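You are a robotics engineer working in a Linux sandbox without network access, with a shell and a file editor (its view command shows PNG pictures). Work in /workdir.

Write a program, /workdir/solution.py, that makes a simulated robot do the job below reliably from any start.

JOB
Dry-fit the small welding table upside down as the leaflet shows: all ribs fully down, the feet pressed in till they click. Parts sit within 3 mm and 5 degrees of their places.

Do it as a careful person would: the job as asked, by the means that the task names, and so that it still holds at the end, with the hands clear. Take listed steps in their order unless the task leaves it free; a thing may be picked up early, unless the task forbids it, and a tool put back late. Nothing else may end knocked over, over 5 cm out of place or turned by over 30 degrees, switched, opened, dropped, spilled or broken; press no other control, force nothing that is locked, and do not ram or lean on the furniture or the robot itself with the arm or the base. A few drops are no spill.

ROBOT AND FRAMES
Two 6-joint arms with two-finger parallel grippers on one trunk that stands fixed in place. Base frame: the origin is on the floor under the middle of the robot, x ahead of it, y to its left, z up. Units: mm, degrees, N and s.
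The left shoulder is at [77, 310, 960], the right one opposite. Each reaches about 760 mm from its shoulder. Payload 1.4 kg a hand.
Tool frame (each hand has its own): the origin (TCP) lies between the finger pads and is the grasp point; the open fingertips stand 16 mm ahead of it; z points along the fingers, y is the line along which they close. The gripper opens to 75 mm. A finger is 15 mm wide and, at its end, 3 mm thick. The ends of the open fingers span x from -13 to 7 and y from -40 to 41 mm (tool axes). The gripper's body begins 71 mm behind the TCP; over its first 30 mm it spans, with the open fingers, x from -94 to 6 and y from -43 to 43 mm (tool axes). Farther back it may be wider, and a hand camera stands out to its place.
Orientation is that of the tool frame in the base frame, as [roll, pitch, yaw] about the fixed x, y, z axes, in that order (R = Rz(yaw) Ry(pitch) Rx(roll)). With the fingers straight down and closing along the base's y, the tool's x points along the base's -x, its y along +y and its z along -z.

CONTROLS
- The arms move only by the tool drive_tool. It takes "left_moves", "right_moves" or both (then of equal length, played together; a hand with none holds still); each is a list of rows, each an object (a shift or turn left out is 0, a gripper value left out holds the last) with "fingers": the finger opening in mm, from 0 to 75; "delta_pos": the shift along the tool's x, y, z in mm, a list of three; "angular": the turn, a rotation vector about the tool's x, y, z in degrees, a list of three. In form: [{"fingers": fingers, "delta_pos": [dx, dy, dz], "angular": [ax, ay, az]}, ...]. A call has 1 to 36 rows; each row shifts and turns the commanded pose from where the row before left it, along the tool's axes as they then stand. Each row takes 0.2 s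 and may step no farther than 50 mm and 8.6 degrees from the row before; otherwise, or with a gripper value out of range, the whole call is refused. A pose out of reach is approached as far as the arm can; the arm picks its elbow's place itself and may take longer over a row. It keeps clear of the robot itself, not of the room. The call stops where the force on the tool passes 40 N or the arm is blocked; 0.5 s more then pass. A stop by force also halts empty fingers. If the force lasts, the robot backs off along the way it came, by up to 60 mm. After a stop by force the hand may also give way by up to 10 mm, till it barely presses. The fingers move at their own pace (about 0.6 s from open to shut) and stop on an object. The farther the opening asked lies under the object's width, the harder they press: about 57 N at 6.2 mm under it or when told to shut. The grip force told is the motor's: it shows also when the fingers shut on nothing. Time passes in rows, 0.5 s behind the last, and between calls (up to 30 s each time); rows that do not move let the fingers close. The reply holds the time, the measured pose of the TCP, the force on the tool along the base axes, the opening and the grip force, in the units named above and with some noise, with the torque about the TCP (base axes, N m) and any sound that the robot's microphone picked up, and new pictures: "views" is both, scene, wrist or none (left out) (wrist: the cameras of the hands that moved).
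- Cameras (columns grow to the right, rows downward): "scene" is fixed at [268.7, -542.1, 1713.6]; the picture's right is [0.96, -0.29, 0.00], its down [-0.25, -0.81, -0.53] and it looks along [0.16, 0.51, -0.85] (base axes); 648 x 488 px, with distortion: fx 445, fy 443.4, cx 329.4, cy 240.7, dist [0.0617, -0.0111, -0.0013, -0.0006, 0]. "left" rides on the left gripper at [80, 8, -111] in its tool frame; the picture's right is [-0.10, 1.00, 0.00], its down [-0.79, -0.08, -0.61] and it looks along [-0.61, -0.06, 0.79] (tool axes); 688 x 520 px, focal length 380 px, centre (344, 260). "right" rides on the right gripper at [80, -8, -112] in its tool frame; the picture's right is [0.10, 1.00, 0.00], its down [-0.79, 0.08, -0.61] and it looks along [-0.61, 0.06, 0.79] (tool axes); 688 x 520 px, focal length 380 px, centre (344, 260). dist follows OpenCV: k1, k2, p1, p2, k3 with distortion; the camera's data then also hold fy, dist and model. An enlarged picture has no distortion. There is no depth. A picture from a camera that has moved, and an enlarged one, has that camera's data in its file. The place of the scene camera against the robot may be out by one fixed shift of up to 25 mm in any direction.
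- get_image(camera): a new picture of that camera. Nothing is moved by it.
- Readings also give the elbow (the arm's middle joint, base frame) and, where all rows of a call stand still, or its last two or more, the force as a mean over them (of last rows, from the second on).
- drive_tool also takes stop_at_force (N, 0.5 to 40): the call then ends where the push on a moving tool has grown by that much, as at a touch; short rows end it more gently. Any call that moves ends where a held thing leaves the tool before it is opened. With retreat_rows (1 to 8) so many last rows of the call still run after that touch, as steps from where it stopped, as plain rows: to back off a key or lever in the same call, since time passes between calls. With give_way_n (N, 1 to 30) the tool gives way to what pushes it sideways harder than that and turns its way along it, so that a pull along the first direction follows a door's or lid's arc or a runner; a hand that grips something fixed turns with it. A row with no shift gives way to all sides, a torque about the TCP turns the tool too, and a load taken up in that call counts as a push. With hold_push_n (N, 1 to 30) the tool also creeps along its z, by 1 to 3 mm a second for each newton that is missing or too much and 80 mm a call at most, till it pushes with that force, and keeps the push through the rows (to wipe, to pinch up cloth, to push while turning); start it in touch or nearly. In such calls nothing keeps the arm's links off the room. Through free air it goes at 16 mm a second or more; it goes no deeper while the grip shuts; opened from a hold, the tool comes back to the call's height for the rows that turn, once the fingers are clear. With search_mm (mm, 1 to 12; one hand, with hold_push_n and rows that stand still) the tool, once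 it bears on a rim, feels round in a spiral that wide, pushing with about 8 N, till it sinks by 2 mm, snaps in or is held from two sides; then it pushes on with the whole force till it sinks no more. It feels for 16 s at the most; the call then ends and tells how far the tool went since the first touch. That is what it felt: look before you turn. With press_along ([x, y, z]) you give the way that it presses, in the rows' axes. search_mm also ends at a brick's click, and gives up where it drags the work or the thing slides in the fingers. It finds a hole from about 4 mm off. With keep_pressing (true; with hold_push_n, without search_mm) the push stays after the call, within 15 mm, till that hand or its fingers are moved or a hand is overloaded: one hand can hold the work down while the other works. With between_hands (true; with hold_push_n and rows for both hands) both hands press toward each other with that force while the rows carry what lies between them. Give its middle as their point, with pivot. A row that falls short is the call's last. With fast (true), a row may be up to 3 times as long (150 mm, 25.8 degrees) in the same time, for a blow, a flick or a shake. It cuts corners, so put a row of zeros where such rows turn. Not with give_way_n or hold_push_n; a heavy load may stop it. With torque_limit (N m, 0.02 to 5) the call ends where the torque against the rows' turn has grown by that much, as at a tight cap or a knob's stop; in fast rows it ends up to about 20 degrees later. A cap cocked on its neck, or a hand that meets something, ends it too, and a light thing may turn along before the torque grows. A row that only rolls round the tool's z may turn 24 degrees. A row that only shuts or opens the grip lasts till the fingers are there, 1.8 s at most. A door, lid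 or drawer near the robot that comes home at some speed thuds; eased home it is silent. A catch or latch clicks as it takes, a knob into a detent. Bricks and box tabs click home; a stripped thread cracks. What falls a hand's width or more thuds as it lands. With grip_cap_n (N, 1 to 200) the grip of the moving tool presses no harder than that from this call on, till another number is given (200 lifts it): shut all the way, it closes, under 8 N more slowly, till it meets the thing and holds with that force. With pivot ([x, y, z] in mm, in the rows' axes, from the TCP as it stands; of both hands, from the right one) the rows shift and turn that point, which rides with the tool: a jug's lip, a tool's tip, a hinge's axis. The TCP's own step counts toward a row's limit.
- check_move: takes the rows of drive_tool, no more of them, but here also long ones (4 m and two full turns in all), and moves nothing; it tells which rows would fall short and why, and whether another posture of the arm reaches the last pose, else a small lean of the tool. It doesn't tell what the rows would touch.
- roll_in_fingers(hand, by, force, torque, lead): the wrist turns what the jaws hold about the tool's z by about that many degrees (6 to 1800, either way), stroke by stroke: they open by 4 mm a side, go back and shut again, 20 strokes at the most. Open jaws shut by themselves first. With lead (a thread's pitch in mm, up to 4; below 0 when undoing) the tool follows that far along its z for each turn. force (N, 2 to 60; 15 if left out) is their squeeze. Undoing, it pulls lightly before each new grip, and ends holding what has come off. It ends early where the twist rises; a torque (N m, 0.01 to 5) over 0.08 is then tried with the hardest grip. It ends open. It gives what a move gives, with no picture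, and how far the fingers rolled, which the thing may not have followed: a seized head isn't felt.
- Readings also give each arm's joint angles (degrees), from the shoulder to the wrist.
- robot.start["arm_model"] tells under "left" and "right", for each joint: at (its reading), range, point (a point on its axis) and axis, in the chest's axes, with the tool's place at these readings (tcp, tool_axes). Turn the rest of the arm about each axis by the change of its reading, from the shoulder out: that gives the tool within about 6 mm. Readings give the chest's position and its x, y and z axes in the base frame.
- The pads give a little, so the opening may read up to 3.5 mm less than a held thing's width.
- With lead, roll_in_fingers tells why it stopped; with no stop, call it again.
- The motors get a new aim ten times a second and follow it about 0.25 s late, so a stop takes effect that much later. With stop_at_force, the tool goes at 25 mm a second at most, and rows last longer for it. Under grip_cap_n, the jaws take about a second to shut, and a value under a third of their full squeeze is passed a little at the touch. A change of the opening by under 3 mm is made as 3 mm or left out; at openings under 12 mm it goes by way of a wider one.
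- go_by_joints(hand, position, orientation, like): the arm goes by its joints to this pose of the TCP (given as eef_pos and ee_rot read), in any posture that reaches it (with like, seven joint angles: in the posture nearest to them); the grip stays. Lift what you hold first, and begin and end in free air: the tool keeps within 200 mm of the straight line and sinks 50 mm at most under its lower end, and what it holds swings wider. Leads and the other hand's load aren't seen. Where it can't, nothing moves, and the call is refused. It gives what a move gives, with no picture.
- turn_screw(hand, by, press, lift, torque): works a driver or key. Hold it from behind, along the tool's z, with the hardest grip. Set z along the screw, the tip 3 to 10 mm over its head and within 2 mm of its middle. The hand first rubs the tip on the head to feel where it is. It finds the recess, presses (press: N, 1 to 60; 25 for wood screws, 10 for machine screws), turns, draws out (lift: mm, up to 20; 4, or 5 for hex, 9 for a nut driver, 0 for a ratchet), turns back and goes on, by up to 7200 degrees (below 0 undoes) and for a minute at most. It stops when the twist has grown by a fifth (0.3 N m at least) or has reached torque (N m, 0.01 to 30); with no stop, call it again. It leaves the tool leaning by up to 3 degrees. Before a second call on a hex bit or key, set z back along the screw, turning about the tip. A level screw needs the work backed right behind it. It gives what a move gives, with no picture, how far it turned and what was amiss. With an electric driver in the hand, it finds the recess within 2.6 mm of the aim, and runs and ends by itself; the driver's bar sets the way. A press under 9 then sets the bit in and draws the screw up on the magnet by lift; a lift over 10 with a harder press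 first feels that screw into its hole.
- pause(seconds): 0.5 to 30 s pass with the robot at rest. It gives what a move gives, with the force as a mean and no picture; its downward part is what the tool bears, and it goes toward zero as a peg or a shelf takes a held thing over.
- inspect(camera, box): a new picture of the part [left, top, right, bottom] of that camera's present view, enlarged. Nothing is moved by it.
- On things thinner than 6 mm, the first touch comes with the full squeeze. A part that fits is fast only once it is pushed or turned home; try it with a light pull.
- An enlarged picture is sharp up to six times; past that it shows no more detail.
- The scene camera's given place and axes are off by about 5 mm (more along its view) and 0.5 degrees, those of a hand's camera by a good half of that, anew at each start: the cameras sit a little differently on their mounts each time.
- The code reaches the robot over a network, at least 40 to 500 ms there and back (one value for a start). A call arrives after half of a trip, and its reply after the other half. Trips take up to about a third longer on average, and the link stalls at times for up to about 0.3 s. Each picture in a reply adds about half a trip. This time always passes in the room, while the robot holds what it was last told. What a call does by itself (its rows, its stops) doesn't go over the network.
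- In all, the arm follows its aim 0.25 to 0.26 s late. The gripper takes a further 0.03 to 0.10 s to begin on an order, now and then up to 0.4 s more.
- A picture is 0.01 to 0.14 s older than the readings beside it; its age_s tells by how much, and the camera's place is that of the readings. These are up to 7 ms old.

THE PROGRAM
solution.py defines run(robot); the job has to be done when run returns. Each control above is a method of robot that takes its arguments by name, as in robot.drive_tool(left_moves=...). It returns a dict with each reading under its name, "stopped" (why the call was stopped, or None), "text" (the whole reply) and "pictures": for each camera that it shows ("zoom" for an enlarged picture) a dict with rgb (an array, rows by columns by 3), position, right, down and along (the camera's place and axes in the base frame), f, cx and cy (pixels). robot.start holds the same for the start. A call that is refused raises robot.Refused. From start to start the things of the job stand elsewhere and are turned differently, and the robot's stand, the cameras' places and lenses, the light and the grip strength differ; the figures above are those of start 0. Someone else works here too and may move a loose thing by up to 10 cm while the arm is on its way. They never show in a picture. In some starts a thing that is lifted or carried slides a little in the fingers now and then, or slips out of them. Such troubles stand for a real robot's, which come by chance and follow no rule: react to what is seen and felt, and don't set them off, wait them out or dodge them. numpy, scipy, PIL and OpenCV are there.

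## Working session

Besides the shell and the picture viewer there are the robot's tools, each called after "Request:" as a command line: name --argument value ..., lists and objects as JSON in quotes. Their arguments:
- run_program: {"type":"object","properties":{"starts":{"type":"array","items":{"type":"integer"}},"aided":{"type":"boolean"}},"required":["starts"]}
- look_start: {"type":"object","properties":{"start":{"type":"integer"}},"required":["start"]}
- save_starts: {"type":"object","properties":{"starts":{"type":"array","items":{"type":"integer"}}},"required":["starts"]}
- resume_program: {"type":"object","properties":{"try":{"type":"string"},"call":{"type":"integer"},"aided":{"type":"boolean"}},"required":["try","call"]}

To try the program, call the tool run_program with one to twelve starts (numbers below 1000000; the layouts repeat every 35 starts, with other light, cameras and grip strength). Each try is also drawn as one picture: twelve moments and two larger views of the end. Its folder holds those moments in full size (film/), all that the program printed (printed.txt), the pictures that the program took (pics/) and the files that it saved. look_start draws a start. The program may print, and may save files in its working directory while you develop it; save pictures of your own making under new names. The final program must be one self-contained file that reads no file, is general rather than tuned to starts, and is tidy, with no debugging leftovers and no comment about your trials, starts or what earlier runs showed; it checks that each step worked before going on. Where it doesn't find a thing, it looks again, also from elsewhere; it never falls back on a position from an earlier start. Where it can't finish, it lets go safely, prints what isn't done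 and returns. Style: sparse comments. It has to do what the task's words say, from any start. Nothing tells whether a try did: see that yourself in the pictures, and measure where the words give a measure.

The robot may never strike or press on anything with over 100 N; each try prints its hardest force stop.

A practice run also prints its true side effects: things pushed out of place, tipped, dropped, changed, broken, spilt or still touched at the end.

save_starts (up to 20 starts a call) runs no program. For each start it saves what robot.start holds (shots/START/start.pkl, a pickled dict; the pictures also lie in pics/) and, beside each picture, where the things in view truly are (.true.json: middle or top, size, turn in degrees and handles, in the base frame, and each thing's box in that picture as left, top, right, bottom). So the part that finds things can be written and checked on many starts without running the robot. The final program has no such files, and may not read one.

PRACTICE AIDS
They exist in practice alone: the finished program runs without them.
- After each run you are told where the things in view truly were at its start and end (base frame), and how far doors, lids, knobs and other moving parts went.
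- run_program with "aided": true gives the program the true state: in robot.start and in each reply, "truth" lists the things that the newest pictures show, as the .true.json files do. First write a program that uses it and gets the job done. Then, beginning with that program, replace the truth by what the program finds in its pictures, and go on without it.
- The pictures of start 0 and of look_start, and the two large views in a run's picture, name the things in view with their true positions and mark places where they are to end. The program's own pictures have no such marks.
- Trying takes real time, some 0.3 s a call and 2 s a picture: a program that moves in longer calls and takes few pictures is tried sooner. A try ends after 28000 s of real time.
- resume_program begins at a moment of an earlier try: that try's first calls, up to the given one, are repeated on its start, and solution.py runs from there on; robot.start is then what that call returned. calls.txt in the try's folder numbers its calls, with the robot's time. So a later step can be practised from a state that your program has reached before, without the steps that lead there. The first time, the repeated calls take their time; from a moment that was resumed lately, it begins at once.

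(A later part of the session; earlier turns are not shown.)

View /workdir/v/m.png

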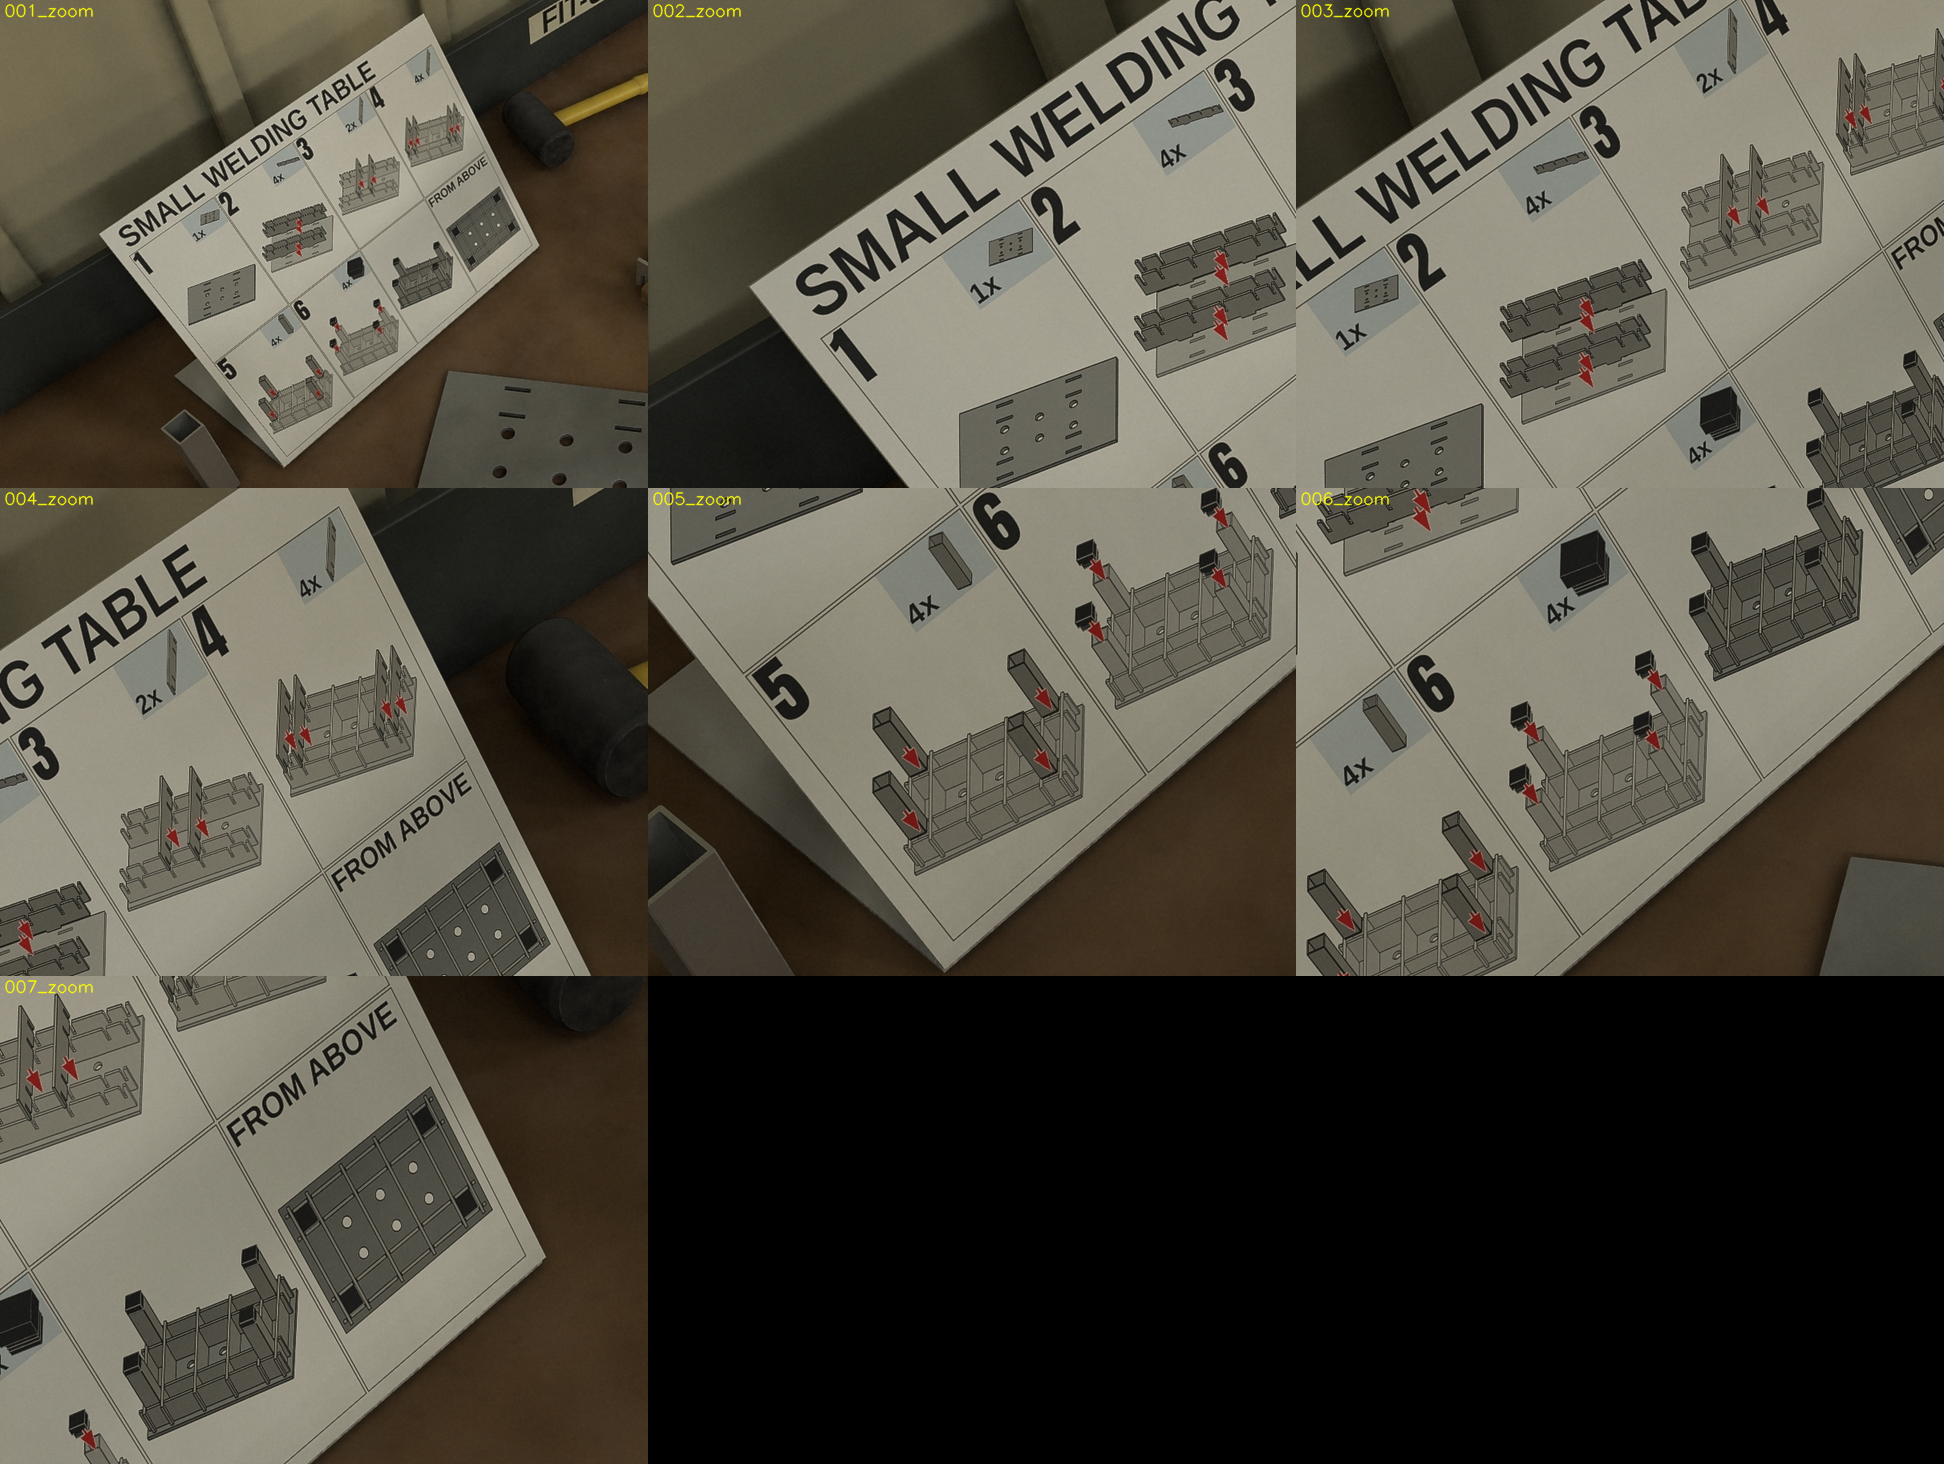

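View /workdir/v/m2.png

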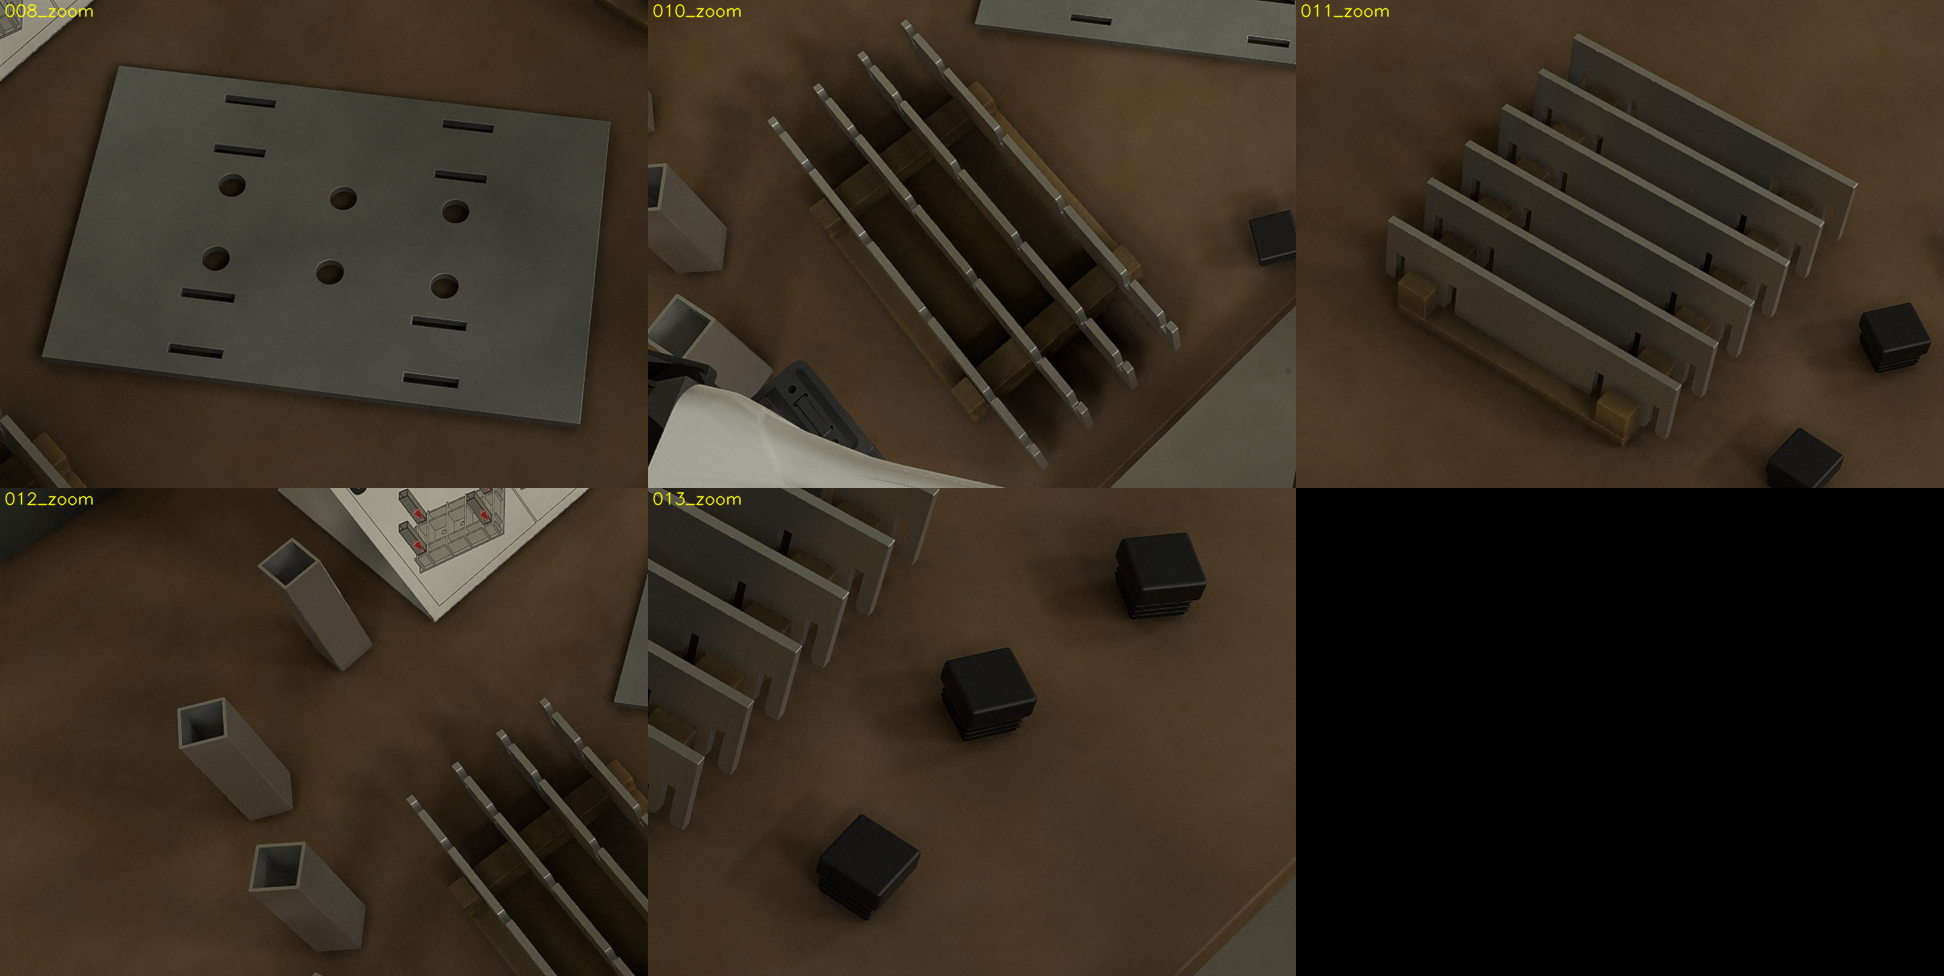

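```bash
cd /workdir; cat > stats.py <<'E'
import json,pickle,numpy as np,os
for s in range(37):
    if not os.path.exists(f'shots/{s}/start.pkl'): continue
    T={}
    for c in ('scene','left','right'):
        for t in json.load(open(f'shots/{s}/pics/000_{c}.true.json'))['things']:
            T[(t['name'],tuple(t['centre']))]=t
    d=pickle.load(open(f'shots/{s}/start.pkl','rb'))
    g=lambda n:[t for k,t in T.items() if n in k[0]]
    p=g('plate'); L=g('long'); S=g('short')
    f=lambda L: (len(L),np.mean([t['centre'] for t in L],0).round().astype(int).tolist(),L[0]['yaw']) if L else None
    print(s,'P',f(p)[1:] if p else None,'L',f(L),'S',f(S),'legs',[tuple(int(v) for v in t['centre'][:2]) for t in g('leg')],'ft',[tuple(int(v) for v in t['centre'][:2]) for t in g('foot')],'cam',d['pictures']['scene']['position'].round().astype(int).tolist(),int(d['pictures']['scene']['f']),'ch',d['chest position'][2], 'z',int(d['left_eef_pos'][2]),int(d['right_eef_pos'][2]))
E
python3 stats.py
```

```text
0 P ([494, -7, 743], -159.0) L (4, [501, 243, 773], -3.0) S (6, [566, -300, 770], -1.0) legs [(540, 405), (402, 399), (448, 510), (390, 496)] ft [(343, -293)] cam [269, -542, 1714] 445 ch 960.1 z 1014 955
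1 P ([421, -62, 743], -176.0) L (4, [416, 275, 773], -8.0) S (6, [421, -304, 770], 2.0) legs [(303, 448), (289, 139), (231, 172), (286, 534)] ft [(229, 102)] cam [67, 815, 1406] 498 ch 959.9 z 993 954
2 P ([425, -123, 743], 168.0) L (4, [504, 190, 773], -3.0) S (6, [454, -406, 770], -16.0) legs [(355, 301), (575, 41), (316, 385), (280, 285)] ft [(285, -527)] cam [-619, -1874, 1704] 658 ch 959.9 z 954 955
3 P ([438, -8, 743], 4.0) L (4, [448, 232, 773], 24.0) S (6, [485, -332, 770], -2.0) legs [(371, 482), (570, 386), (306, 388), (402, 385)] ft [(241, 81)] cam [-325, 788, 1634] 658 ch 960.1 z 1021 983
4 P ([494, -72, 743], 177.0) L (4, [455, 162, 773], 0.0) S (6, [433, -386, 770], 2.0) legs [(313, 286), (533, 355), (715, 167), (696, 279)] ft [(392, -232)] cam [-2, 821, 1785] 658 ch 960.0 z 1008 955
5 P ([540, 7, 743], 38.0) L (4, [463, 282, 773], -2.0) S (6, [578, -331, 770], 8.0) legs [(592, 417), (776, 294), (502, 446), (709, 399)] ft [(324, 136)] cam [118, 378, 1712] 526 ch 960.0 z 996 955
6 P ([567, 2, 743], -94.0) L (4, [546, 263, 773], -2.0) S (6, [556, -287, 770], 3.0) legs [(399, 98), (533, 371), (502, 558), (790, 236)] ft [(510, -487)] cam [193, 730, 1568] 485 ch 960.0 z 953 955
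7 P ([443, -20, 743], -85.0) L (4, [499, 305, 773], -7.0) S (6, [498, -314, 770], 3.0) legs [(520, 476), (373, 182), (428, 490), (656, 88)] ft [(272, 23)] cam [214, -623, 1599] 439 ch 959.9 z 952 984
8 P ([436, -41, 743], 18.0) L (4, [389, 242, 773], 3.0) S (6, [436, -325, 770], 36.0) legs [(461, 367), (376, 421), (257, 135), (361, 358)] ft [(205, -472)] cam [190, 293, 1814] 451 ch 960.2 z 955 954
9 P ([442, -16, 743], -85.0) L (4, [416, 248, 773], 8.0) S (6, [460, -300, 770], 0.0) legs [(564, 388), (214, 291), (390, 481), (257, 435)] ft [(302, -408)] cam [123, 318, 1804] 417 ch 959.9 z 1005 1005
10 P ([444, -46, 743], -6.0) L (4, [444, 253, 773], -1.0) S (6, [530, -328, 770], -14.0) legs [(281, 386), (407, 138), (494, 125), (494, 411)] ft [(319, -368)] cam [-99, 958, 2169] 658 ch 959.9 z 951 977
11 P ([436, -95, 743], 76.0) L (4, [453, 170, 773], -1.0) S (6, [534, -405, 770], 10.0) legs [(321, 316), (447, 311), (517, 329), (629, 286)] ft [(290, -318)] cam [241, -866, 1513] 408 ch 960.0 z 952 1009
12 P ([524, 11, 743], -93.0) L (4, [463, 282, 773], 2.0) S (6, [573, -340, 770], 4.0) legs [(662, 389), (563, 416), (429, 409), (350, 451)] ft [(680, -154)] cam [384, -831, 1440] 430 ch 960.1 z 1001 952
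13 P ([532, 115, 743], -88.0) L (4, [496, 392, 773], -5.0) S (6, [570, -177, 770], -4.0) legs [(378, 589), (386, 183), (709, 468), (701, 295)] ft [(361, -8)] cam [89, 728, 1542] 553 ch 960.0 z 995 954
14 P ([502, 6, 743], 95.0) L (4, [473, 261, 773], -6.0) S (6, [494, -283, 770], 7.0) legs [(662, 309), (530, 414), (340, 385), (404, 406)] ft [(348, -514)] cam [308, -791, 1498] 400 ch 960.1 z 953 1009
15 P ([366, -43, 743], 177.0) L (4, [408, 197, 773], 3.0) S (6, [458, -315, 770], 10.0) legs [(403, 424), (220, 361), (479, 355), (528, 492)] ft [(209, 164)] cam [70, -1109, 1667] 648 ch 960.1 z 953 1015
17 P ([499, -51, 743], -90.0) L (4, [374, 212, 773], 13.0) S (6, [542, -333, 770], 2.0) legs [(331, 335), (611, 354), (586, 174), (444, 399)] ft [(349, -463)] cam [364, -885, 1364] 442 ch 960.0 z 951 994
18 P ([481, -38, 743], 10.0) L (4, [493, 293, 773], 3.0) S (6, [516, -295, 770], 1.0) legs [(594, 155), (539, 425), (269, 258), (394, 480)] ft [(648, -264)] cam [-431, -770, 2128] 658 ch 959.9 z 953 952
19 P ([478, -110, 743], 176.0) L (4, [428, 244, 773], 8.0) S (6, [496, -346, 770], -2.0) legs [(474, 364), (560, 387), (624, 104), (483, 97)] ft [(283, -59)] cam [-348, 832, 2121] 658 ch 959.9 z 999 1020
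20 P ([472, -63, 743], 93.0) L (4, [479, 190, 773], -1.0) S (6, [498, -401, 770], 0.0) legs [(559, 306), (630, 340), (296, 216), (533, 424)] ft [(378, -272)] cam [348, 567, 1623] 438 ch 960.1 z 1005 954
21 P ([464, -67, 743], 3.0) L (4, [419, 158, 773], -13.0) S (6, [540, -379, 770], 7.0) legs [(469, 286), (537, 443), (593, 414), (291, 363)] ft [(527, -213)] cam [135, -1286, 2042] 658 ch 959.9 z 954 1007
22 P ([457, -70, 743], -159.0) L (4, [452, 211, 773], -2.0) S (6, [575, -367, 770], 3.0) legs [(452, 323), (347, 388), (265, 204), (653, 271)] ft [(323, -375)] cam [-68, -1071, 2173] 658 ch 960.1 z 1014 1012
23 P ([465, -52, 743], 179.0) L (4, [380, 193, 773], 5.0) S (6, [547, -313, 770], 28.0) legs [(506, 347), (567, 333), (616, 181), (337, 494)] ft [(419, -520)] cam [2, -642, 1523] 458 ch 960.1 z 995 956
24 P ([450, -74, 743], -91.0) L (4, [478, 173, 773], 2.0) S (6, [547, -383, 770], 21.0) legs [(295, 372), (495, 290), (622, 355), (659, 240)] ft [(372, -374)] cam [243, 552, 1673] 452 ch 959.9 z 954 954
25 P ([396, 1, 743], -10.0) L (4, [432, 224, 773], -6.0) S (6, [479, -346, 770], -6.0) legs [(336, 386), (252, 397), (436, 402), (230, 310)] ft [(284, -533)] cam [-431, -902, 2253] 658 ch 960.0 z 1006 1004
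26 P ([414, -66, 743], -86.0) L (4, [410, 189, 773], 0.0) S (6, [505, -370, 770], 20.0) legs [(212, 99), (410, 301), (569, 102), (230, 336)] ft [(232, -126)] cam [291, 555, 1595] 527 ch 960.0 z 953 955
27 P ([462, -38, 743], -89.0) L (4, [420, 216, 773], 10.0) S (6, [546, -344, 770], 25.0) legs [(362, 336), (371, 417), (654, 325), (558, 415)] ft [(328, -303)] cam [153, 754, 1400] 606 ch 960.0 z 953 955
28 P ([543, 16, 743], -91.0) L (4, [514, 273, 773], 7.0) S (6, [526, -277, 770], 0.0) legs [(336, 125), (509, 387), (645, 459), (489, 462)] ft [(412, -406)] cam [358, 733, 1542] 489 ch 960.1 z 983 953
29 P ([483, -3, 743], -82.0) L (4, [382, 274, 773], 8.0) S (6, [506, -323, 770], -12.0) legs [(452, 405), (365, 474), (552, 393), (531, 472)] ft [(277, -23)] cam [127, 925, 1146] 658 ch 960.1 z 1005 954
30 P ([480, 26, 743], -91.0) L (4, [393, 352, 773], 8.0) S (6, [538, -266, 770], 12.0) legs [(282, 142), (365, 539), (637, 266), (558, 242)] ft [(285, -185)] cam [-215, -820, 1765] 658 ch 960.1 z 953 953
31 P ([455, 9, 743], -179.0) L (4, [389, 238, 773], 0.0) S (6, [522, -296, 770], -10.0) legs [(461, 390), (292, 555), (603, 237), (391, 491)] ft [(380, -274)] cam [374, -790, 1467] 446 ch 960.2 z 955 1007
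32 P ([451, -72, 743], -88.0) L (4, [374, 221, 773], 2.0) S (6, [452, -368, 770], 4.0) legs [(399, 339), (279, 342), (298, 426), (509, 426)] ft [(390, -589)] cam [102, 725, 1467] 640 ch 960.0 z 1005 1003
33 P ([376, -98, 743], -139.0) L (4, [426, 181, 773], 1.0) S (6, [506, -427, 770], -3.0) legs [(234, 189), (547, 318), (308, 300), (604, 16)] ft [(365, -438)] cam [219, 410, 1676] 453 ch 960.1 z 955 1013
34 P ([426, -41, 743], -89.0) L (4, [381, 213, 773], -6.0) S (6, [508, -358, 770], 16.0) legs [(434, 351), (483, 414), (383, 371), (607, 288)] ft [(275, -480)] cam [24, 106, 2138] 658 ch 960.0 z 1008 952
35 P ([494, -7, 743], -159.0) L (4, [501, 243, 773], -3.0) S (6, [566, -300, 770], -1.0) legs [(540, 405), (402, 399), (448, 510), (390, 496)] ft [(343, -293)] cam [268, -506, 1701] 416 ch 959.8 z 994 952
36 P ([421, -62, 743], -176.0) L (4, [416, 275, 773], -8.0) S (6, [421, -304, 770], 2.0) legs [(303, 448), (289, 139), (231, 172), (286, 534)] ft [(229, 102)] cam [-447, -892, 2146] 658 ch 960.0 z 955 1010
```

```bash
cd /workdir; cat > solution.py <<'E'
import numpy as np, pickle, os, sys, time
from scipy.spatial.transform import Rotation as Rot
LOG=[]
def pose(r,h):
    T=np.eye(4); T[:3,:3]=Rot.from_euler('xyz',r[h+'_ee_rot'],degrees=True).as_matrix(); T[:3,3]=r[h+'_eef_pos']; return T
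def down(p,yaw=0,pitch=0,roll=0):
    T=np.eye(4); T[:3,:3]=Rot.from_euler('xyz',[roll,pitch,yaw],degrees=True).as_matrix()@np.diag([-1.,1,-1]); T[:3,3]=p; return T
def rows(A,B,step=30,ang=7,fingers=None):
    d=B[:3,3]-A[:3,3]; w=Rot.from_matrix(A[:3,:3].T@B[:3,:3]).as_rotvec(degrees=True)
    n=int(max(1,np.ceil(np.linalg.norm(d)/step),np.ceil(np.linalg.norm(w)/ang)))
    out=[];R=A[:3,:3]
    for i in range(n):
        r={'delta_pos':(R.T@d/n).tolist(),'angular':(w/n).tolist()}
        if fingers is not None: r['fingers']=fingers
        out.append(r); R=R@Rot.from_rotvec(w/n,degrees=True).as_matrix()
    return out
def run(robot):
    print(os.getcwd(), sys.argv, os.cpu_count())
    h='left'
    st={'cmd':pose(robot.start,h),'r':robot.start}
    def show(tag,r):
        M=pose(r,h); C=st['cmd']
        print(tag,'t',r['time'],'cmd',C[:3,3].round(1),'err',(M[:3,3]-C[:3,3]).round(1),Rot.from_matrix(M[:3,:3]@C[:3,:3].T).as_rotvec(degrees=True).round(1),'F',r[h+'_ft_force'],r['stopped'],r[h+'_joint angles'])
    def go(B,tag='',**k):
        r=robot.drive_tool(left_moves=rows(st['cmd'],B,**k)); st['cmd']=B; st['r']=r; show(tag,r); return r
    def pic(tag,zoom=None):
        r=robot.get_image(camera=h) if zoom is None else robot.inspect(camera=h,box=zoom)
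        LOG.append((tag,zoom,r['pictures'],{k:v for k,v in st['r'].items() if k!='pictures'})); return r
    r=go(down([*st['cmd'][:2,3],1000])); print(r['text'])
    go(down([540,7,1000],-30)); r=pic('p1000'); print(r.keys(), r['text'])
    go(down([540,7,900],-30)); pic('p900')
    go(down([540,7,850],38)); pic('p850'); pic('p850z',[172,60,516,320])
    go(down([540,7,850],-52),fingers=30); pic('p850b'); pic('p850bz',[172,60,516,320])
    go(down([540,7,820],-52),fingers=0);robot.pause(seconds=1); pic('p820'); pic('p820z',[287,180,401,266])
    for ax in range(3):
        for d in [1]*6+[-1]*10+[2,2]:
            B=st['cmd'].copy(); B[ax,3]+=d; go(B,f'ax{ax} {d}')
    for i in range(3):
        r=robot.pause(seconds=1); show('pause',r)
    for i in range(3): go(st['cmd'],'zero')
    go(down([500,50,900],-52),fingers=75)
    go(down([463,150,860],90,0),fingers=75); pic('rack'); pic('rackz',[0,60,344,320]); pic('rackz2',[344,60,688,320])
    go(down([463,280,930],0,0)); pic('rack2')
    go(down([463,300,850],-2,0),fingers=25); pic('rack3'); pic('rack3z',[172,60,516,320])
    robot.get_image(camera='scene')
    pickle.dump(LOG,open('log.pkl','wb'))
E
```

```text
(no output)
```

Request:
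run_program --starts '[5]'

```text
start 5: the program ran to its end; ended at 111 s after 86 calls; force stops 0; side effects: none; picture: runs/006_start5/film.png
truly, at the start (base frame, mm): slotted table plate middle [540.0, 7.0, 743.0], turned 38.0 degrees; long tabbed rib middle [465.0, 335.0, 773.0], turned -2.0 degrees; long tabbed rib middle [464.0, 300.0, 773.0], turned -2.0 degrees; long tabbed rib middle [462.0, 264.0, 773.0], turned -2.0 degrees; long tabbed rib middle [461.0, 228.0, 773.0], turned -2.0 degrees; short cross rib middle [566.0, -242.0, 770.0], turned 8.0 degrees; short cross rib middle [571.0, -277.0, 770.0], turned 8.0 degrees; short cross rib middle [575.0, -313.0, 770.0], turned 8.0 degrees; short cross rib middle [580.0, -349.0, 770.0], turned 8.0 degrees; short cross rib middle [585.0, -384.0, 770.0], turned 8.0 degrees; short cross rib middle [590.0, -420.0, 770.0], turned 8.0 degrees; square tube leg middle [592.0, 417.0, 800.0], turned -130.0 degrees; square tube leg middle [776.0, 294.0, 800.0], turned 97.0 degrees; square tube leg middle [502.0, 446.0, 800.0], turned 15.0 degrees; square tube leg middle [709.0, 399.0, 800.0], turned 153.0 degrees; push-in foot middle [324.0, 136.0, 752.0], turned -30.0 degrees
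truly, at the end (base frame, mm): slotted table plate middle [540.0, 7.0, 743.0], turned 38.0 degrees; long tabbed rib middle [465.0, 335.0, 773.0], turned -2.0 degrees; long tabbed rib middle [464.0, 300.0, 773.0], turned -2.0 degrees; long tabbed rib middle [462.0, 264.0, 773.0], turned -2.0 degrees; long tabbed rib middle [461.0, 228.0, 773.0], turned -2.0 degrees; short cross rib middle [566.0, -242.0, 770.0], turned 8.0 degrees; short cross rib middle [571.0, -277.0, 770.0], turned 8.0 degrees; short cross rib middle [575.0, -313.0, 770.0], turned 8.0 degrees; short cross rib middle [580.0, -349.0, 770.0], turned 8.0 degrees; short cross rib middle [585.0, -384.0, 770.0], turned 8.0 degrees; short cross rib middle [590.0, -420.0, 770.0], turned 8.0 degrees; square tube leg middle [592.0, 417.0, 800.0], turned -130.0 degrees; square tube leg middle [776.0, 294.0, 800.0], turned 97.0 degrees; square tube leg middle [502.0, 446.0, 800.0], turned 15.0 degrees; square tube leg middle [709.0, 399.0, 800.0], turned 153.0 degrees; push-in foot middle [324.0, 136.0, 752.0], turned -30.0 degrees
, 35.6, 0.0, 95.6, 48.8, 89.9, -22.3]
ax2 -1 t 77.2 cmd [540.   7. 820.] err [-131.2  214.9   -2.2] [-0.1 -0.  14.4] F [0.4, -0.2, -0.2] None [15.3, 35.6, 0.0, 95.6, 48.8, 89.9, -22.3]
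ax2 -1 t 78.3 cmd [540.   7. 819.] err [-130.7  214.4   -1.3] [-0.1 -0.1 14.3] F [0.5, -0.2, 0.5] None [15.3, 35.6, 0.0, 95.7, 48.5, 89.9, -22.3]
ax2 -1 t 79.5 cmd [540.   7. 818.] err [-130.1  214.5   -0.6] [-0.1 -0.3 14.4] F [-0.9, -0.5, 0.3] None [15.3, 35.6, 0.0, 95.7, 48.4, 89.9, -22.3]
ax2 -1 t 80.7 cmd [540.   7. 817.] err [-130.2  214.5    0.4] [-0.1 -0.3 14.4] F [-0.2, 0.4, 0.0] None [15.3, 35.6, 0.0, 95.7, 48.4, 89.9, -22.3]
ax2 -1 t 81.9 cmd [540.   7. 816.] err [-129.5  214.2    1.2] [-0.3 -0.4 14.4] F [0.5, 0.3, 0.8] None [15.3, 35.7, 0.0, 95.7, 48.2, 89.9, -22.3]
ax2 2 t 83.1 cmd [540.   7. 818.] err [-129.6  214.6   -0.8] [-0.3 -0.4 14.4] F [0.0, -0.2, 0.4] None [15.3, 35.6, 0.0, 95.7, 48.2, 89.9, -22.3]
ax2 2 t 84.2 cmd [540.   7. 820.] err [-129.8  214.5   -2.7] [-0.2 -0.4 14.4] F [-0.2, -0.5, -0.8] None [15.2, 35.6, 0.0, 95.7, 48.3, 89.9, -22.3]
pause t 86.2 cmd [540.   7. 820.] err [-129.9  214.6   -2.7] [-0.2 -0.4 14.4] F [0.4, -0.6, 0.1] None [15.2, 35.6, 0.0, 95.7, 48.3, 89.9, -22.3]
pause t 88.2 cmd [540.   7. 820.] err [-129.9  214.6   -2.7] [-0.2 -0.4 14.4] F [-0.2, -0.1, -0.6] None [15.2, 35.6, 0.0, 95.7, 48.3, 89.9, -22.3]
pause t 90.1 cmd [540.   7. 820.] err [-130.   214.6   -2.7] [-0.2 -0.4 14.4] F [0.3, -0.1, 0.5] None [15.2, 35.6, 0.0, 95.7, 48.3, 89.9, -22.3]
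zero t 91.3 cmd [540.   7. 820.] err [-130.   214.7   -2.7] [-0.2 -0.4 14.4] F [0.5, 0.0, 0.2] None [15.2, 35.6, 0.0, 95.7, 48.3, 89.9, -22.3]
zero t 92.5 cmd [540.   7. 820.] err [-130.   214.7   -2.7] [-0.2 -0.4 14.4] F [-0.6, 0.2, -0.2] None [15.2, 35.6, 0.0, 95.7, 48.3, 89.9, -22.3]
zero t 93.7 cmd [540.   7. 820.] err [-130.2  214.3   -2.8] [-0.2 -0.4 14.4] F [-1.3, 0.2, -0.2] None [15.3, 35.6, 0.0, 95.7, 48.3, 89.9, -22.3]
 t 95.4 cmd [500.  50. 900.] err [-139.7  203.5   -4. ] [-0.1 -0.1 14.5] F [0.6, -0.1, -0.5] None [12.3, 17.9, 0.0, 103.1, 58.7, 89.9, -25.2]
 t 100.6 cmd [463. 150. 860.] err [-164.4  190.9   -3.7] [ 0.  -0.1 13.9] F [0.9, 0.5, -1.7] None [-20.2, 1.1, 0.0, 133.0, 45.9, 90.0, 83.7]
 t 106.2 cmd [463. 280. 930.] err [-196.9  184.5   -4.5] [ 0.  -0.2 14.5] F [-0.7, 0.6, -0.9] None [-35.3, 8.2, 0.0, 108.3, 63.3, 89.9, -20.8]
 t 108.5 cmd [463. 300. 850.] err [-198.9  183.9    0.6] [ 0.3 -0.6 14.3] F [0.2, -1.1, 1.0] None [-38.1, 15.6, 0.0, 117.4, 46.4, 89.9, -25.7]
```

```bash
cd /workdir; d=$(ls -d runs/* | tail -1); ls $d $d/pics; cut -c1-200 $d/printed.txt
```

```text
runs/006_start5:
calls.txt
film
film.png
log.pkl
pics
printed.txt
solution.py

runs/006_start5/pics:
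000_left.json
000_left.png
000_right.json
000_right.png
000_scene.json
000_scene.png
003_left.json
003_left.png
006_left.json
006_left.png
008_left.json
008_left.png
009_zoom.json
009_zoom.png
012_left.json
012_left.png
013_zoom.json
013_zoom.png
016_left.json
016_left.png
018_zoom.json
018_zoom.png
095_left.json
095_left.png
096_zoom.json
096_zoom.png
097_zoom.json
097_zoom.png
100_left.json
100_left.png
102_left.json
102_left.png
103_zoom.json
103_zoom.png
104_scene.json
104_scene.png
 t 1.0 cmd [ 266.3  455.4 1000. ] err [-0.9 -0.8  0. ] [0.2 0.2 0.2] F [-0.3, -0.8, -0.2] None [-31.7, 4.8, 0.0, 95.1, 80.1, 90.2, -31.5]
time: 1.0
left_eef_pos: [265.4, 454.6, 1000.0]
left_ee_rot: [179.8, -0.2, -179.8]
left_ft_force: [-0.3, -0.8, -0.2]
left_wrist_torque: [-0.01, 0.01, 0.01]
left_finger_gap: 75.0
left_finger_force: 0.0
left_joint angles: [-31.7, 4.8, 0.0, 95.1, 80.1, 90.2, -31.5]
left_elbow: [95.9, 322.1, 1223.1]
right_eef_pos: [319.5, -531.3, 955.6]
right_ee_rot: [-179.1, 0.1, 179.9]
right_ft_force: [-0.6, -0.1, -0.3]
right_wrist_torque: [0.02, 0.0, 0.02]
right_finger_gap: 75.0
right_finger_force: 0.2
right_joint angles: [-37.0, 23.9, 0.0, 81.1, 74.4, 90.6, -36.9]
right_elbow: [161.0, -376.0, 1200.9]
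left joints allow a turn about the tool's z of: [90.0, -160.0]
chest position: [0.0, 0.2, 960.0]
chest axes: [[1.0, 0.0, 0.0], [0.0, 1.0, 0.0], [0.0, 0.0, 1.0]]
 t 4.0 cmd [ 540.    7. 1000.] err [-131.9  218.4    1. ] [-0.4 -0.6 14.1] F [-2.1, 0.3, -0.7] None [12.4, 29.5, 0.0, 62.4, 87.4, 89.8, -3.4]
dict_keys(['stopped', 'text', 'taken', 'pictures']) taken
 t 6.5 cmd [540.   7. 900.] err [-129.5  214.9    1.5] [-0.6 -1.2 14.3] F [0.2, -0.3, 0.8] None [12.8, 29.4, 0.0, 85.2, 64.1, 89.8, -2.9]
 t 10.2 cmd [540.   7. 850.] err [-131.3  213.5   -4.1] [ 0.1  0.4 14. ] F [1.8, -0.3, -0.7] None [6.8, 29.5, 0.0, 98.5, 52.3, 90.1, 58.8]
 t 15.2 cmd [540.   7. 850.] err [-130.   215.9   -2.9] [-0.1 -0.3 14.9] F [0.8, 0.7, 0.2] None [15.1, 33.0, 0.0, 92.6, 54.1, 89.9, -22.1]
 t 17.7 cmd [540.   7. 820.] err [-127.4  214.7    3.3] [-0.5 -0.9 14.7] F [-0.2, 0.4, 0.2] None [15.1, 34.9, 0.0, 95.3, 48.8, 89.9, -22.1]
ax0 1 t 22.2 cmd [541.   7. 820.] err [-128.8  214.9    2.7] [-0.4 -0.9 14.6] F [0.2, -0.2, -0.1] None [15.1, 35.0, 0.0, 95.3, 48.8, 89.9, -22.2]
ax0 1 t 23.4 cmd [542.   7. 820.] err [-129.9  214.7    2.4] [-0.4 -0.8 14.6] F [-1.3, -0.4, -1.2] None [15.2, 35.1, 0.0, 95.3, 48.8, 89.9, -22.2]
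ax0 1 t 24.6 cmd [543.   7. 820.] err [-131.4  215.1    0.7] [-0.3 -0.6 14.6] F [-1.3, 0.4, -0.6] None [15.1, 35.4, 0.0, 95.2, 48.8, 89.9, -22.2]
ax0 1 t 25.7 cmd [544.   7. 820.] err [-132.1  215.1   -0.3] [-0.3 -0.4 14.6] F [-0.4, -0.1, -0.1] None [15.1, 35.6, 0.0, 95.0, 48.8, 89.9, -22.3]
ax0 1 t 26.9 cmd [545.   7. 820.] err [-1.322e+02  2.156e+02 -1.000e-01] [-0.3 -0.6 14.6] F [-1.2, 0.9, 1.2] None [15.0, 35.7, 0.0, 94.9, 48.8, 89.9, -22.4]
ax0 1 t 28.1 cmd [546.   7. 820.] err [-131.5  215.5   -0.4] [-0.3 -0.6 14.5] F [-0.6, 0.3, -0.6] None [14.9, 35.9, 0.0, 94.5, 48.9, 89.9, -22.5]
ax0 -1 t 29.2 cmd [545.   7. 820.] err [-130.5  215.1   -0.4] [-0.4 -0.6 14.5] F [-0.4, -0.5, -0.6] None [15.0, 35.9, 0.0, 94.5, 48.9, 89.9, -22.5]
ax0 -1 t 30.4 cmd [544.   7. 820.] err [-129.4  215.2   -0.4] [-0.4 -0.6 14.5] F [-0.3, 0.1, 0.3] None [15.0, 35.9, 0.0, 94.5, 48.9, 89.9, -22.5]
ax0 -1 t 31.6 cmd [543.   7. 820.] err [-1.286e+02  2.148e+02 -2.000e-01] [-0.4 -0.6 14.4] F [-0.3, 1.9, -0.3] None [15.1, 35.9, 0.0, 94.5, 48.9, 89.9, -22.5]
ax0 -1 t 32.7 cmd [542.   7. 820.] err [-127.7  214.9   -0.3] [-0.4 -0.6 14.4] F [0.3, -0.7, 0.4] None [15.1, 35.9, 0.0, 94.6, 48.9, 89.9, -22.5]
ax0 -1 t 33.9 cmd [541.   7. 820.] err [-129.4  215.7   -2.1] [-0.2 -0.2 14.4] F [-0.3, 0.4, 0.0] None [15.1, 35.9, 0.0, 95.1, 48.7, 89.9, -22.5]
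ax0 -1 t 35.1 cmd [540.   7. 820.] err [-130.2  215.4   -3.6] [-0.1 -0.1 14.3] F [0.0, -0.6, 0.4] None [15.2, 35.9, 0.0, 95.5, 48.5, 89.9, -22.5]
ax0 -1 t 36.3 cmd [539.   7. 820.] err [-131.9  216.    -5.2] [-0.   0.3 14.3] F [1.5, -0.4, -0.7] None [15.2, 35.9, 0.0, 96.1, 48.4, 89.9, -22.5]
ax0 -1 t 37.4 cmd [538.   7. 820.] err [-131.   215.6   -5.2] [ 0.1  0.4 14.3] F [-0.4, 0.0, 0.2] None [15.3, 35.9, 0.0, 96.1, 48.4, 89.9, -22.5]
ax0 -1 t 38.6 cmd [537.   7. 820.] err [-131.2  216.1   -5.6] [ 0.1  0.4 14.3] F [1.3, 0.1, 0.6] None [15.2, 35.8, 0.0, 96.3, 48.3, 89.9, -22.5]
ax0 -1 t 39.8 cmd [536.   7. 820.] err [-130.7  215.7   -6.1] [ 0.1  0.4 14.3] F [0.8, 0.0, -0.2] None [15.3, 35.8, 0.0, 96.4, 48.2, 89.9, -22.4]
ax0 2 t 41.0 cmd [538.   7. 820.] err [-132.5  215.7   -6.1] [ 0.1  0.5 14.3] F [0.9, 0.2, 0.5] None [15.3, 35.8, 0.0, 96.4, 48.3, 89.9, -22.4]
ax0 2 t 42.1 cmd [540.   7. 820.] err [-134.1  215.8   -5.9] [ 0.1  0.4 14.3] F [-0.5, -0.4, -1.1] None [15.3, 35.8, 0.0, 96.3, 48.3, 89.9, -22.4]
ax1 1 t 43.3 cmd [540.   8. 820.] err [-133.8  215.4   -5.6] [ 0.1  0.4 14.4] F [-0.7, -0.3, 0.4] None [15.2, 35.8, 0.0, 96.3, 48.3, 89.9, -22.4]
ax1 1 t 44.5 cmd [540.   9. 820.] err [-133.7  214.7   -5.6] [ 0.1  0.4 14.4] F [0.5, 0.4, -0.4] None [15.1, 35.8, 0.0, 96.3, 48.2, 89.9, -22.5]
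ax1 1 t 45.7 cmd [540.  10. 820.] err [-133.6  214.5   -5.8] [ 0.1  0.4 14.5] F [0.0, -0.7, -1.1] None [15.0, 35.8, 0.0, 96.3, 48.3, 89.9, -22.5]
ax1 1 t 46.9 cmd [540.  11. 820.] err [-133.6  213.6   -5.9] [ 0.1  0.4 14.4] F [0.8, -0.5, -0.4] None [15.0, 35.8, 0.0, 96.4, 48.2, 89.9, -22.6]
ax1 1 t 48.0 cmd [540.  12. 820.] err [-133.6  213.5   -5.8] [ 0.1  0.4 14.4] F [0.6, -0.1, 0.9] None [14.9, 35.8, 0.0, 96.4, 48.2, 89.9, -22.8]
ax1 1 t 49.2 cmd [540.  13. 820.] err [-133.7  213.8   -6. ] [ 0.1  0.4 14.4] F [1.3, 0.1, -0.2] None [14.7, 35.7, 0.0, 96.6, 48.1, 89.9, -23.0]
ax1 -1 t 50.3 cmd [540.  12. 820.] err [-134.1  214.    -6.2] [ 0.1  0.5 14.3] F [0.1, 0.4, -0.3] None [14.8, 35.8, 0.0, 96.5, 48.2, 89.9, -22.9]
ax1 -1 t 51.5 cmd [540.  11. 820.] err [-134.1  215.    -6.1] [ 0.1  0.4 14.3] F [-0.1, 0.1, -0.7] None [14.8, 35.8, 0.0, 96.5, 48.2, 89.9, -22.9]
ax1 -1 t 52.6 cmd [540.  10. 820.] err [-134.   215.7   -6. ] [ 0.1  0.4 14.2] F [0.3, 0.4, -0.1] None [14.9, 35.7, 0.0, 96.5, 48.2, 89.9, -22.9]
ax1 -1 t 53.8 cmd [540.   9. 820.] err [-134.4  216.6   -5.8] [ 0.1  0.5 14.2] F [-1.2, -0.9, -0.3] None [14.9, 35.7, 0.0, 96.5, 48.3, 89.9, -22.9]
ax1 -1 t 55.0 cmd [540.   8. 820.] err [-134.2  217.2   -5.9] [ 0.1  0.4 14.2] F [0.1, -0.8, -0.3] None [14.9, 35.7, 0.0, 96.4, 48.3, 89.9, -22.9]
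ax1 -1 t 56.1 cmd [540.   7. 820.] err [-133.8  217.8   -5.7] [ 0.1  0.4 14.2] F [-1.1, 0.2, 0.1] None [15.0, 35.8, 0.0, 96.4, 48.3, 89.9, -22.9]
ax1 -1 t 57.3 cmd [540.   6. 820.] err [-132.   217.4   -4.4] [-0.   0.1 14.2] F [-0.7, -0.2, 0.6] None [15.1, 35.8, 0.0, 96.0, 48.3, 89.9, -22.7]
ax1 -1 t 58.5 cmd [540.   5. 820.] err [-131.3  216.9   -3.8] [-0.1 -0.  14.2] F [-0.7, -0.2, 0.6] None [15.3, 35.8, 0.0, 95.8, 48.4, 89.9, -22.5]
ax1 -1 t 59.7 cmd [540.   4. 820.] err [-130.   215.4   -2. ] [-0.2 -0.2 14.3] F [-0.1, 0.6, -0.2] None [15.6, 35.8, 0.0, 95.4, 48.6, 89.9, -22.2]
ax1 -1 t 60.8 cmd [540.   3. 820.] err [-130.   216.5   -2. ] [-0.2 -0.2 14.2] F [-0.6, -0.1, -0.5] None [15.6, 35.8, 0.0, 95.3, 48.6, 89.9, -22.2]
ax1 2 t 62.0 cmd [540.   5. 820.] err [-129.9  214.8   -2. ] [-0.2 -0.2 14.3] F [0.0, 0.6, -0.4] None [15.5, 35.8, 0.0, 95.4, 48.6, 89.9, -22.2]
ax1 2 t 63.2 cmd [540.   7. 820.] err [-129.7  214.2   -2.1] [-0.2 -0.2 14.4] F [1.1, -1.0, -0.8] None [15.3, 35.7, 0.0, 95.4, 48.6, 89.9, -22.3]
ax2 1 t 64.4 cmd [540.   7. 821.] err [-130.1  214.8   -3.1] [-0.1 -0.1 14.4] F [-0.3, -0.1, -0.5] None [15.2, 35.7, 0.0, 95.4, 48.8, 89.9, -22.3]
ax2 1 t 65.6 cmd [540.   7. 822.] err [-130.3  214.5   -4.1] [-0.1 -0.1 14.4] F [0.2, 0.4, 0.7] None [15.3, 35.7, 0.0, 95.4, 48.8, 89.9, -22.3]
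ax2 1 t 66.7 cmd [540.   7. 823.] err [-130.3  214.8   -5.1] [-0.1 -0.1 14.4] F [-0.3, 0.1, 0.3] None [15.2, 35.7, 0.0, 95.4, 48.8, 89.9, -22.3]
ax2 1 t 67.8 cmd [540.   7. 824.] err [-131.8  214.6   -5.5] [-0.   0.3 14.4] F [0.1, -0.5, -1.0] None [15.3, 35.7, 0.0, 95.4, 49.1, 89.9, -22.3]
ax2 1 t 69.0 cmd [540.   7. 825.] err [-132.3  214.7   -6.3] [ 0.1  0.4 14.4] F [0.1, -0.4, -1.2] None [15.3, 35.7, 0.0, 95.4, 49.3, 89.9, -22.3]
ax2 1 t 70.2 cmd [540.   7. 826.] err [-132.6  214.1   -7. ] [ 0.1  0.4 14.2] F [-0.3, 0.3, -0.7] None [15.4, 35.6, 0.0, 95.4, 49.4, 89.9, -22.3]
ax2 -1 t 71.3 cmd [540.   7. 825.] err [-132.4  214.4   -6. ] [ 0.1  0.4 14.3] F [1.1, -0.6, 0.0] None [15.4, 35.6, 0.0, 95.4, 49.4, 89.9, -22.3]
ax2 -1 t 72.5 cmd [540.   7. 824.] err [-132.1  214.6   -5. ] [-0.   0.3 14.3] F [1.1, 0.4, 0.0] None [15.3, 35.6, 0.0, 95.4, 49.3, 89.9, -22.3]
ax2 -1 t 73.7 cmd [540.   7. 823.] err [-131.9  215.1   -3.9] [ 0.1  0.2 14.4] F [0.2, 0.0, 0.2] None [15.3, 35.6, 0.0, 95.4, 49.2, 89.9, -22.3]
ax2 -1 t 74.8 cmd [540.   7. 822.] err [-131.3  214.9   -3. ] [-0.1  0.1 14.4] F [1.1, -0.5, 0.4] None [15.3, 35.6, 0.0, 95.4, 49.0, 89.9, -22.3]
ax2 -1 t 76.0 cmd [540.   7. 821.] err [-131.4  214.6   -3.1] [-0.1  0.1 14.3] F [1.0, -0.2, 0.3] None [15.3, 35.6, 0.0, 95.6, 48.8, 89.9, -22.3]
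ax2 -1 t 77.2 cmd [540.   7. 820.] err [-131.2  214.9   -2.2] [-0.1 -0.  14.4] F [0.4, -0.2, -0.2] None [15.3, 35.6, 0.0, 95.6, 48.8, 89.9, -22.3]
ax2 -1 t 78.3 cmd [540.   7. 819.] err [-130.7  214.4   -1.3] [-0.1 -0.1 14.3] F [0.5, -0.2, 0.5] None [15.3, 35.6, 0.0, 95.7, 48.5, 89.9, -22.3]
ax2 -1 t 79.5 cmd [540.   7. 818.] err [-130.1  214.5   -0.6] [-0.1 -0.3 14.4] F [-0.9, -0.5, 0.3] None [15.3, 35.6, 0.0, 95.7, 48.4, 89.9, -22.3]
ax2 -1 t 80.7 cmd [540.   7. 817.] err [-130.2  214.5    0.4] [-0.1 -0.3 14.4] F [-0.2, 0.4, 0.0] None [15.3, 35.6, 0.0, 95.7, 48.4, 89.9, -22.3]
ax2 -1 t 81.9 cmd [540.   7. 816.] err [-129.5  214.2    1.2] [-0.3 -0.4 14.4] F [0.5, 0.3, 0.8] None [15.3, 35.7, 0.0, 95.7, 48.2, 89.9, -22.3]
ax2 2 t 83.1 cmd [540.   7. 818.] err [-129.6  214.6   -0.8] [-0.3 -0.4 14.4] F [0.0, -0.2, 0.4] None [15.3, 35.6, 0.0, 95.7, 48.2, 89.9, -22.3]
ax2 2 t 84.2 cmd [540.   7. 820.] err [-129.8  214.5   -2.7] [-0.2 -0.4 14.4] F [-0.2, -0.5, -0.8] None [15.2, 35.6, 0.0, 95.7, 48.3, 89.9, -22.3]
pause t 86.2 cmd [540.   7. 820.] err [-129.9  214.6   -2.7] [-0.2 -0.4 14.4] F [0.4, -0.6, 0.1] None [15.2, 35.6, 0.0, 95.7, 48.3, 89.9, -22.3]
pause t 88.2 cmd [540.   7. 820.] err [-129.9  214.6   -2.7] [-0.2 -0.4 14.4] F [-0.2, -0.1, -0.6] None [15.2, 35.6, 0.0, 95.7, 48.3, 89.9, -22.3]
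pause t 90.1 cmd [540.   7. 820.] err [-130.   214.6   -2.7] [-0.2 -0.4 14.4] F [0.3, -0.1, 0.5] None [15.2, 35.6, 0.0, 95.7, 48.3, 89.9, -22.3]
zero t 91.3 cmd [540.   7. 820.] err [-130.   214.7   -2.7] [-0.2 -0.4 14.4] F [0.5, 0.0, 0.2] None [15.2, 35.6, 0.0, 95.7, 48.3, 89.9, -22.3]
zero t 92.5 cmd [540.   7. 820.] err [-130.   214.7   -2.7] [-0.2 -0.4 14.4] F [-0.6, 0.2, -0.2] None [15.2, 35.6, 0.0, 95.7, 48.3, 89.9, -22.3]
zero t 93.7 cmd [540.   7. 820.] err [-130.2  214.3   -2.8] [-0.2 -0.4 14.4] F [-1.3, 0.2, -0.2] None [15.3, 35.6, 0.0, 95.7, 48.3, 89.9, -22.3]
 t 95.4 cmd [500.  50. 900.] err [-139.7  203.5   -4. ] [-0.1 -0.1 14.5] F [0.6, -0.1, -0.5] None [12.3, 17.9, 0.0, 103.1, 58.7, 89.9, -25.2]
 t 100.6 cmd [463. 150. 860.] err [-164.4  190.9   -3.7] [ 0.  -0.1 13.9] F [0.9, 0.5, -1.7] None [-20.2, 1.1, 0.0, 133.0, 45.9, 90.0, 83.7]
 t 106.2 cmd [463. 280. 930.] err [-196.9  184.5   -4.5] [ 0.  -0.2 14.5] F [-0.7, 0.6, -0.9] None [-35.3, 8.2, 0.0, 108.3, 63.3, 89.9, -20.8]
 t 108.5 cmd [463. 300. 850.] err [-198.9  183.9    0.6] [ 0.3 -0.6 14.3] F [0.2, -1.1, 1.0] None [-38.1, 15.6, 0.0, 117.4, 46.4, 89.9, -25.7]
```

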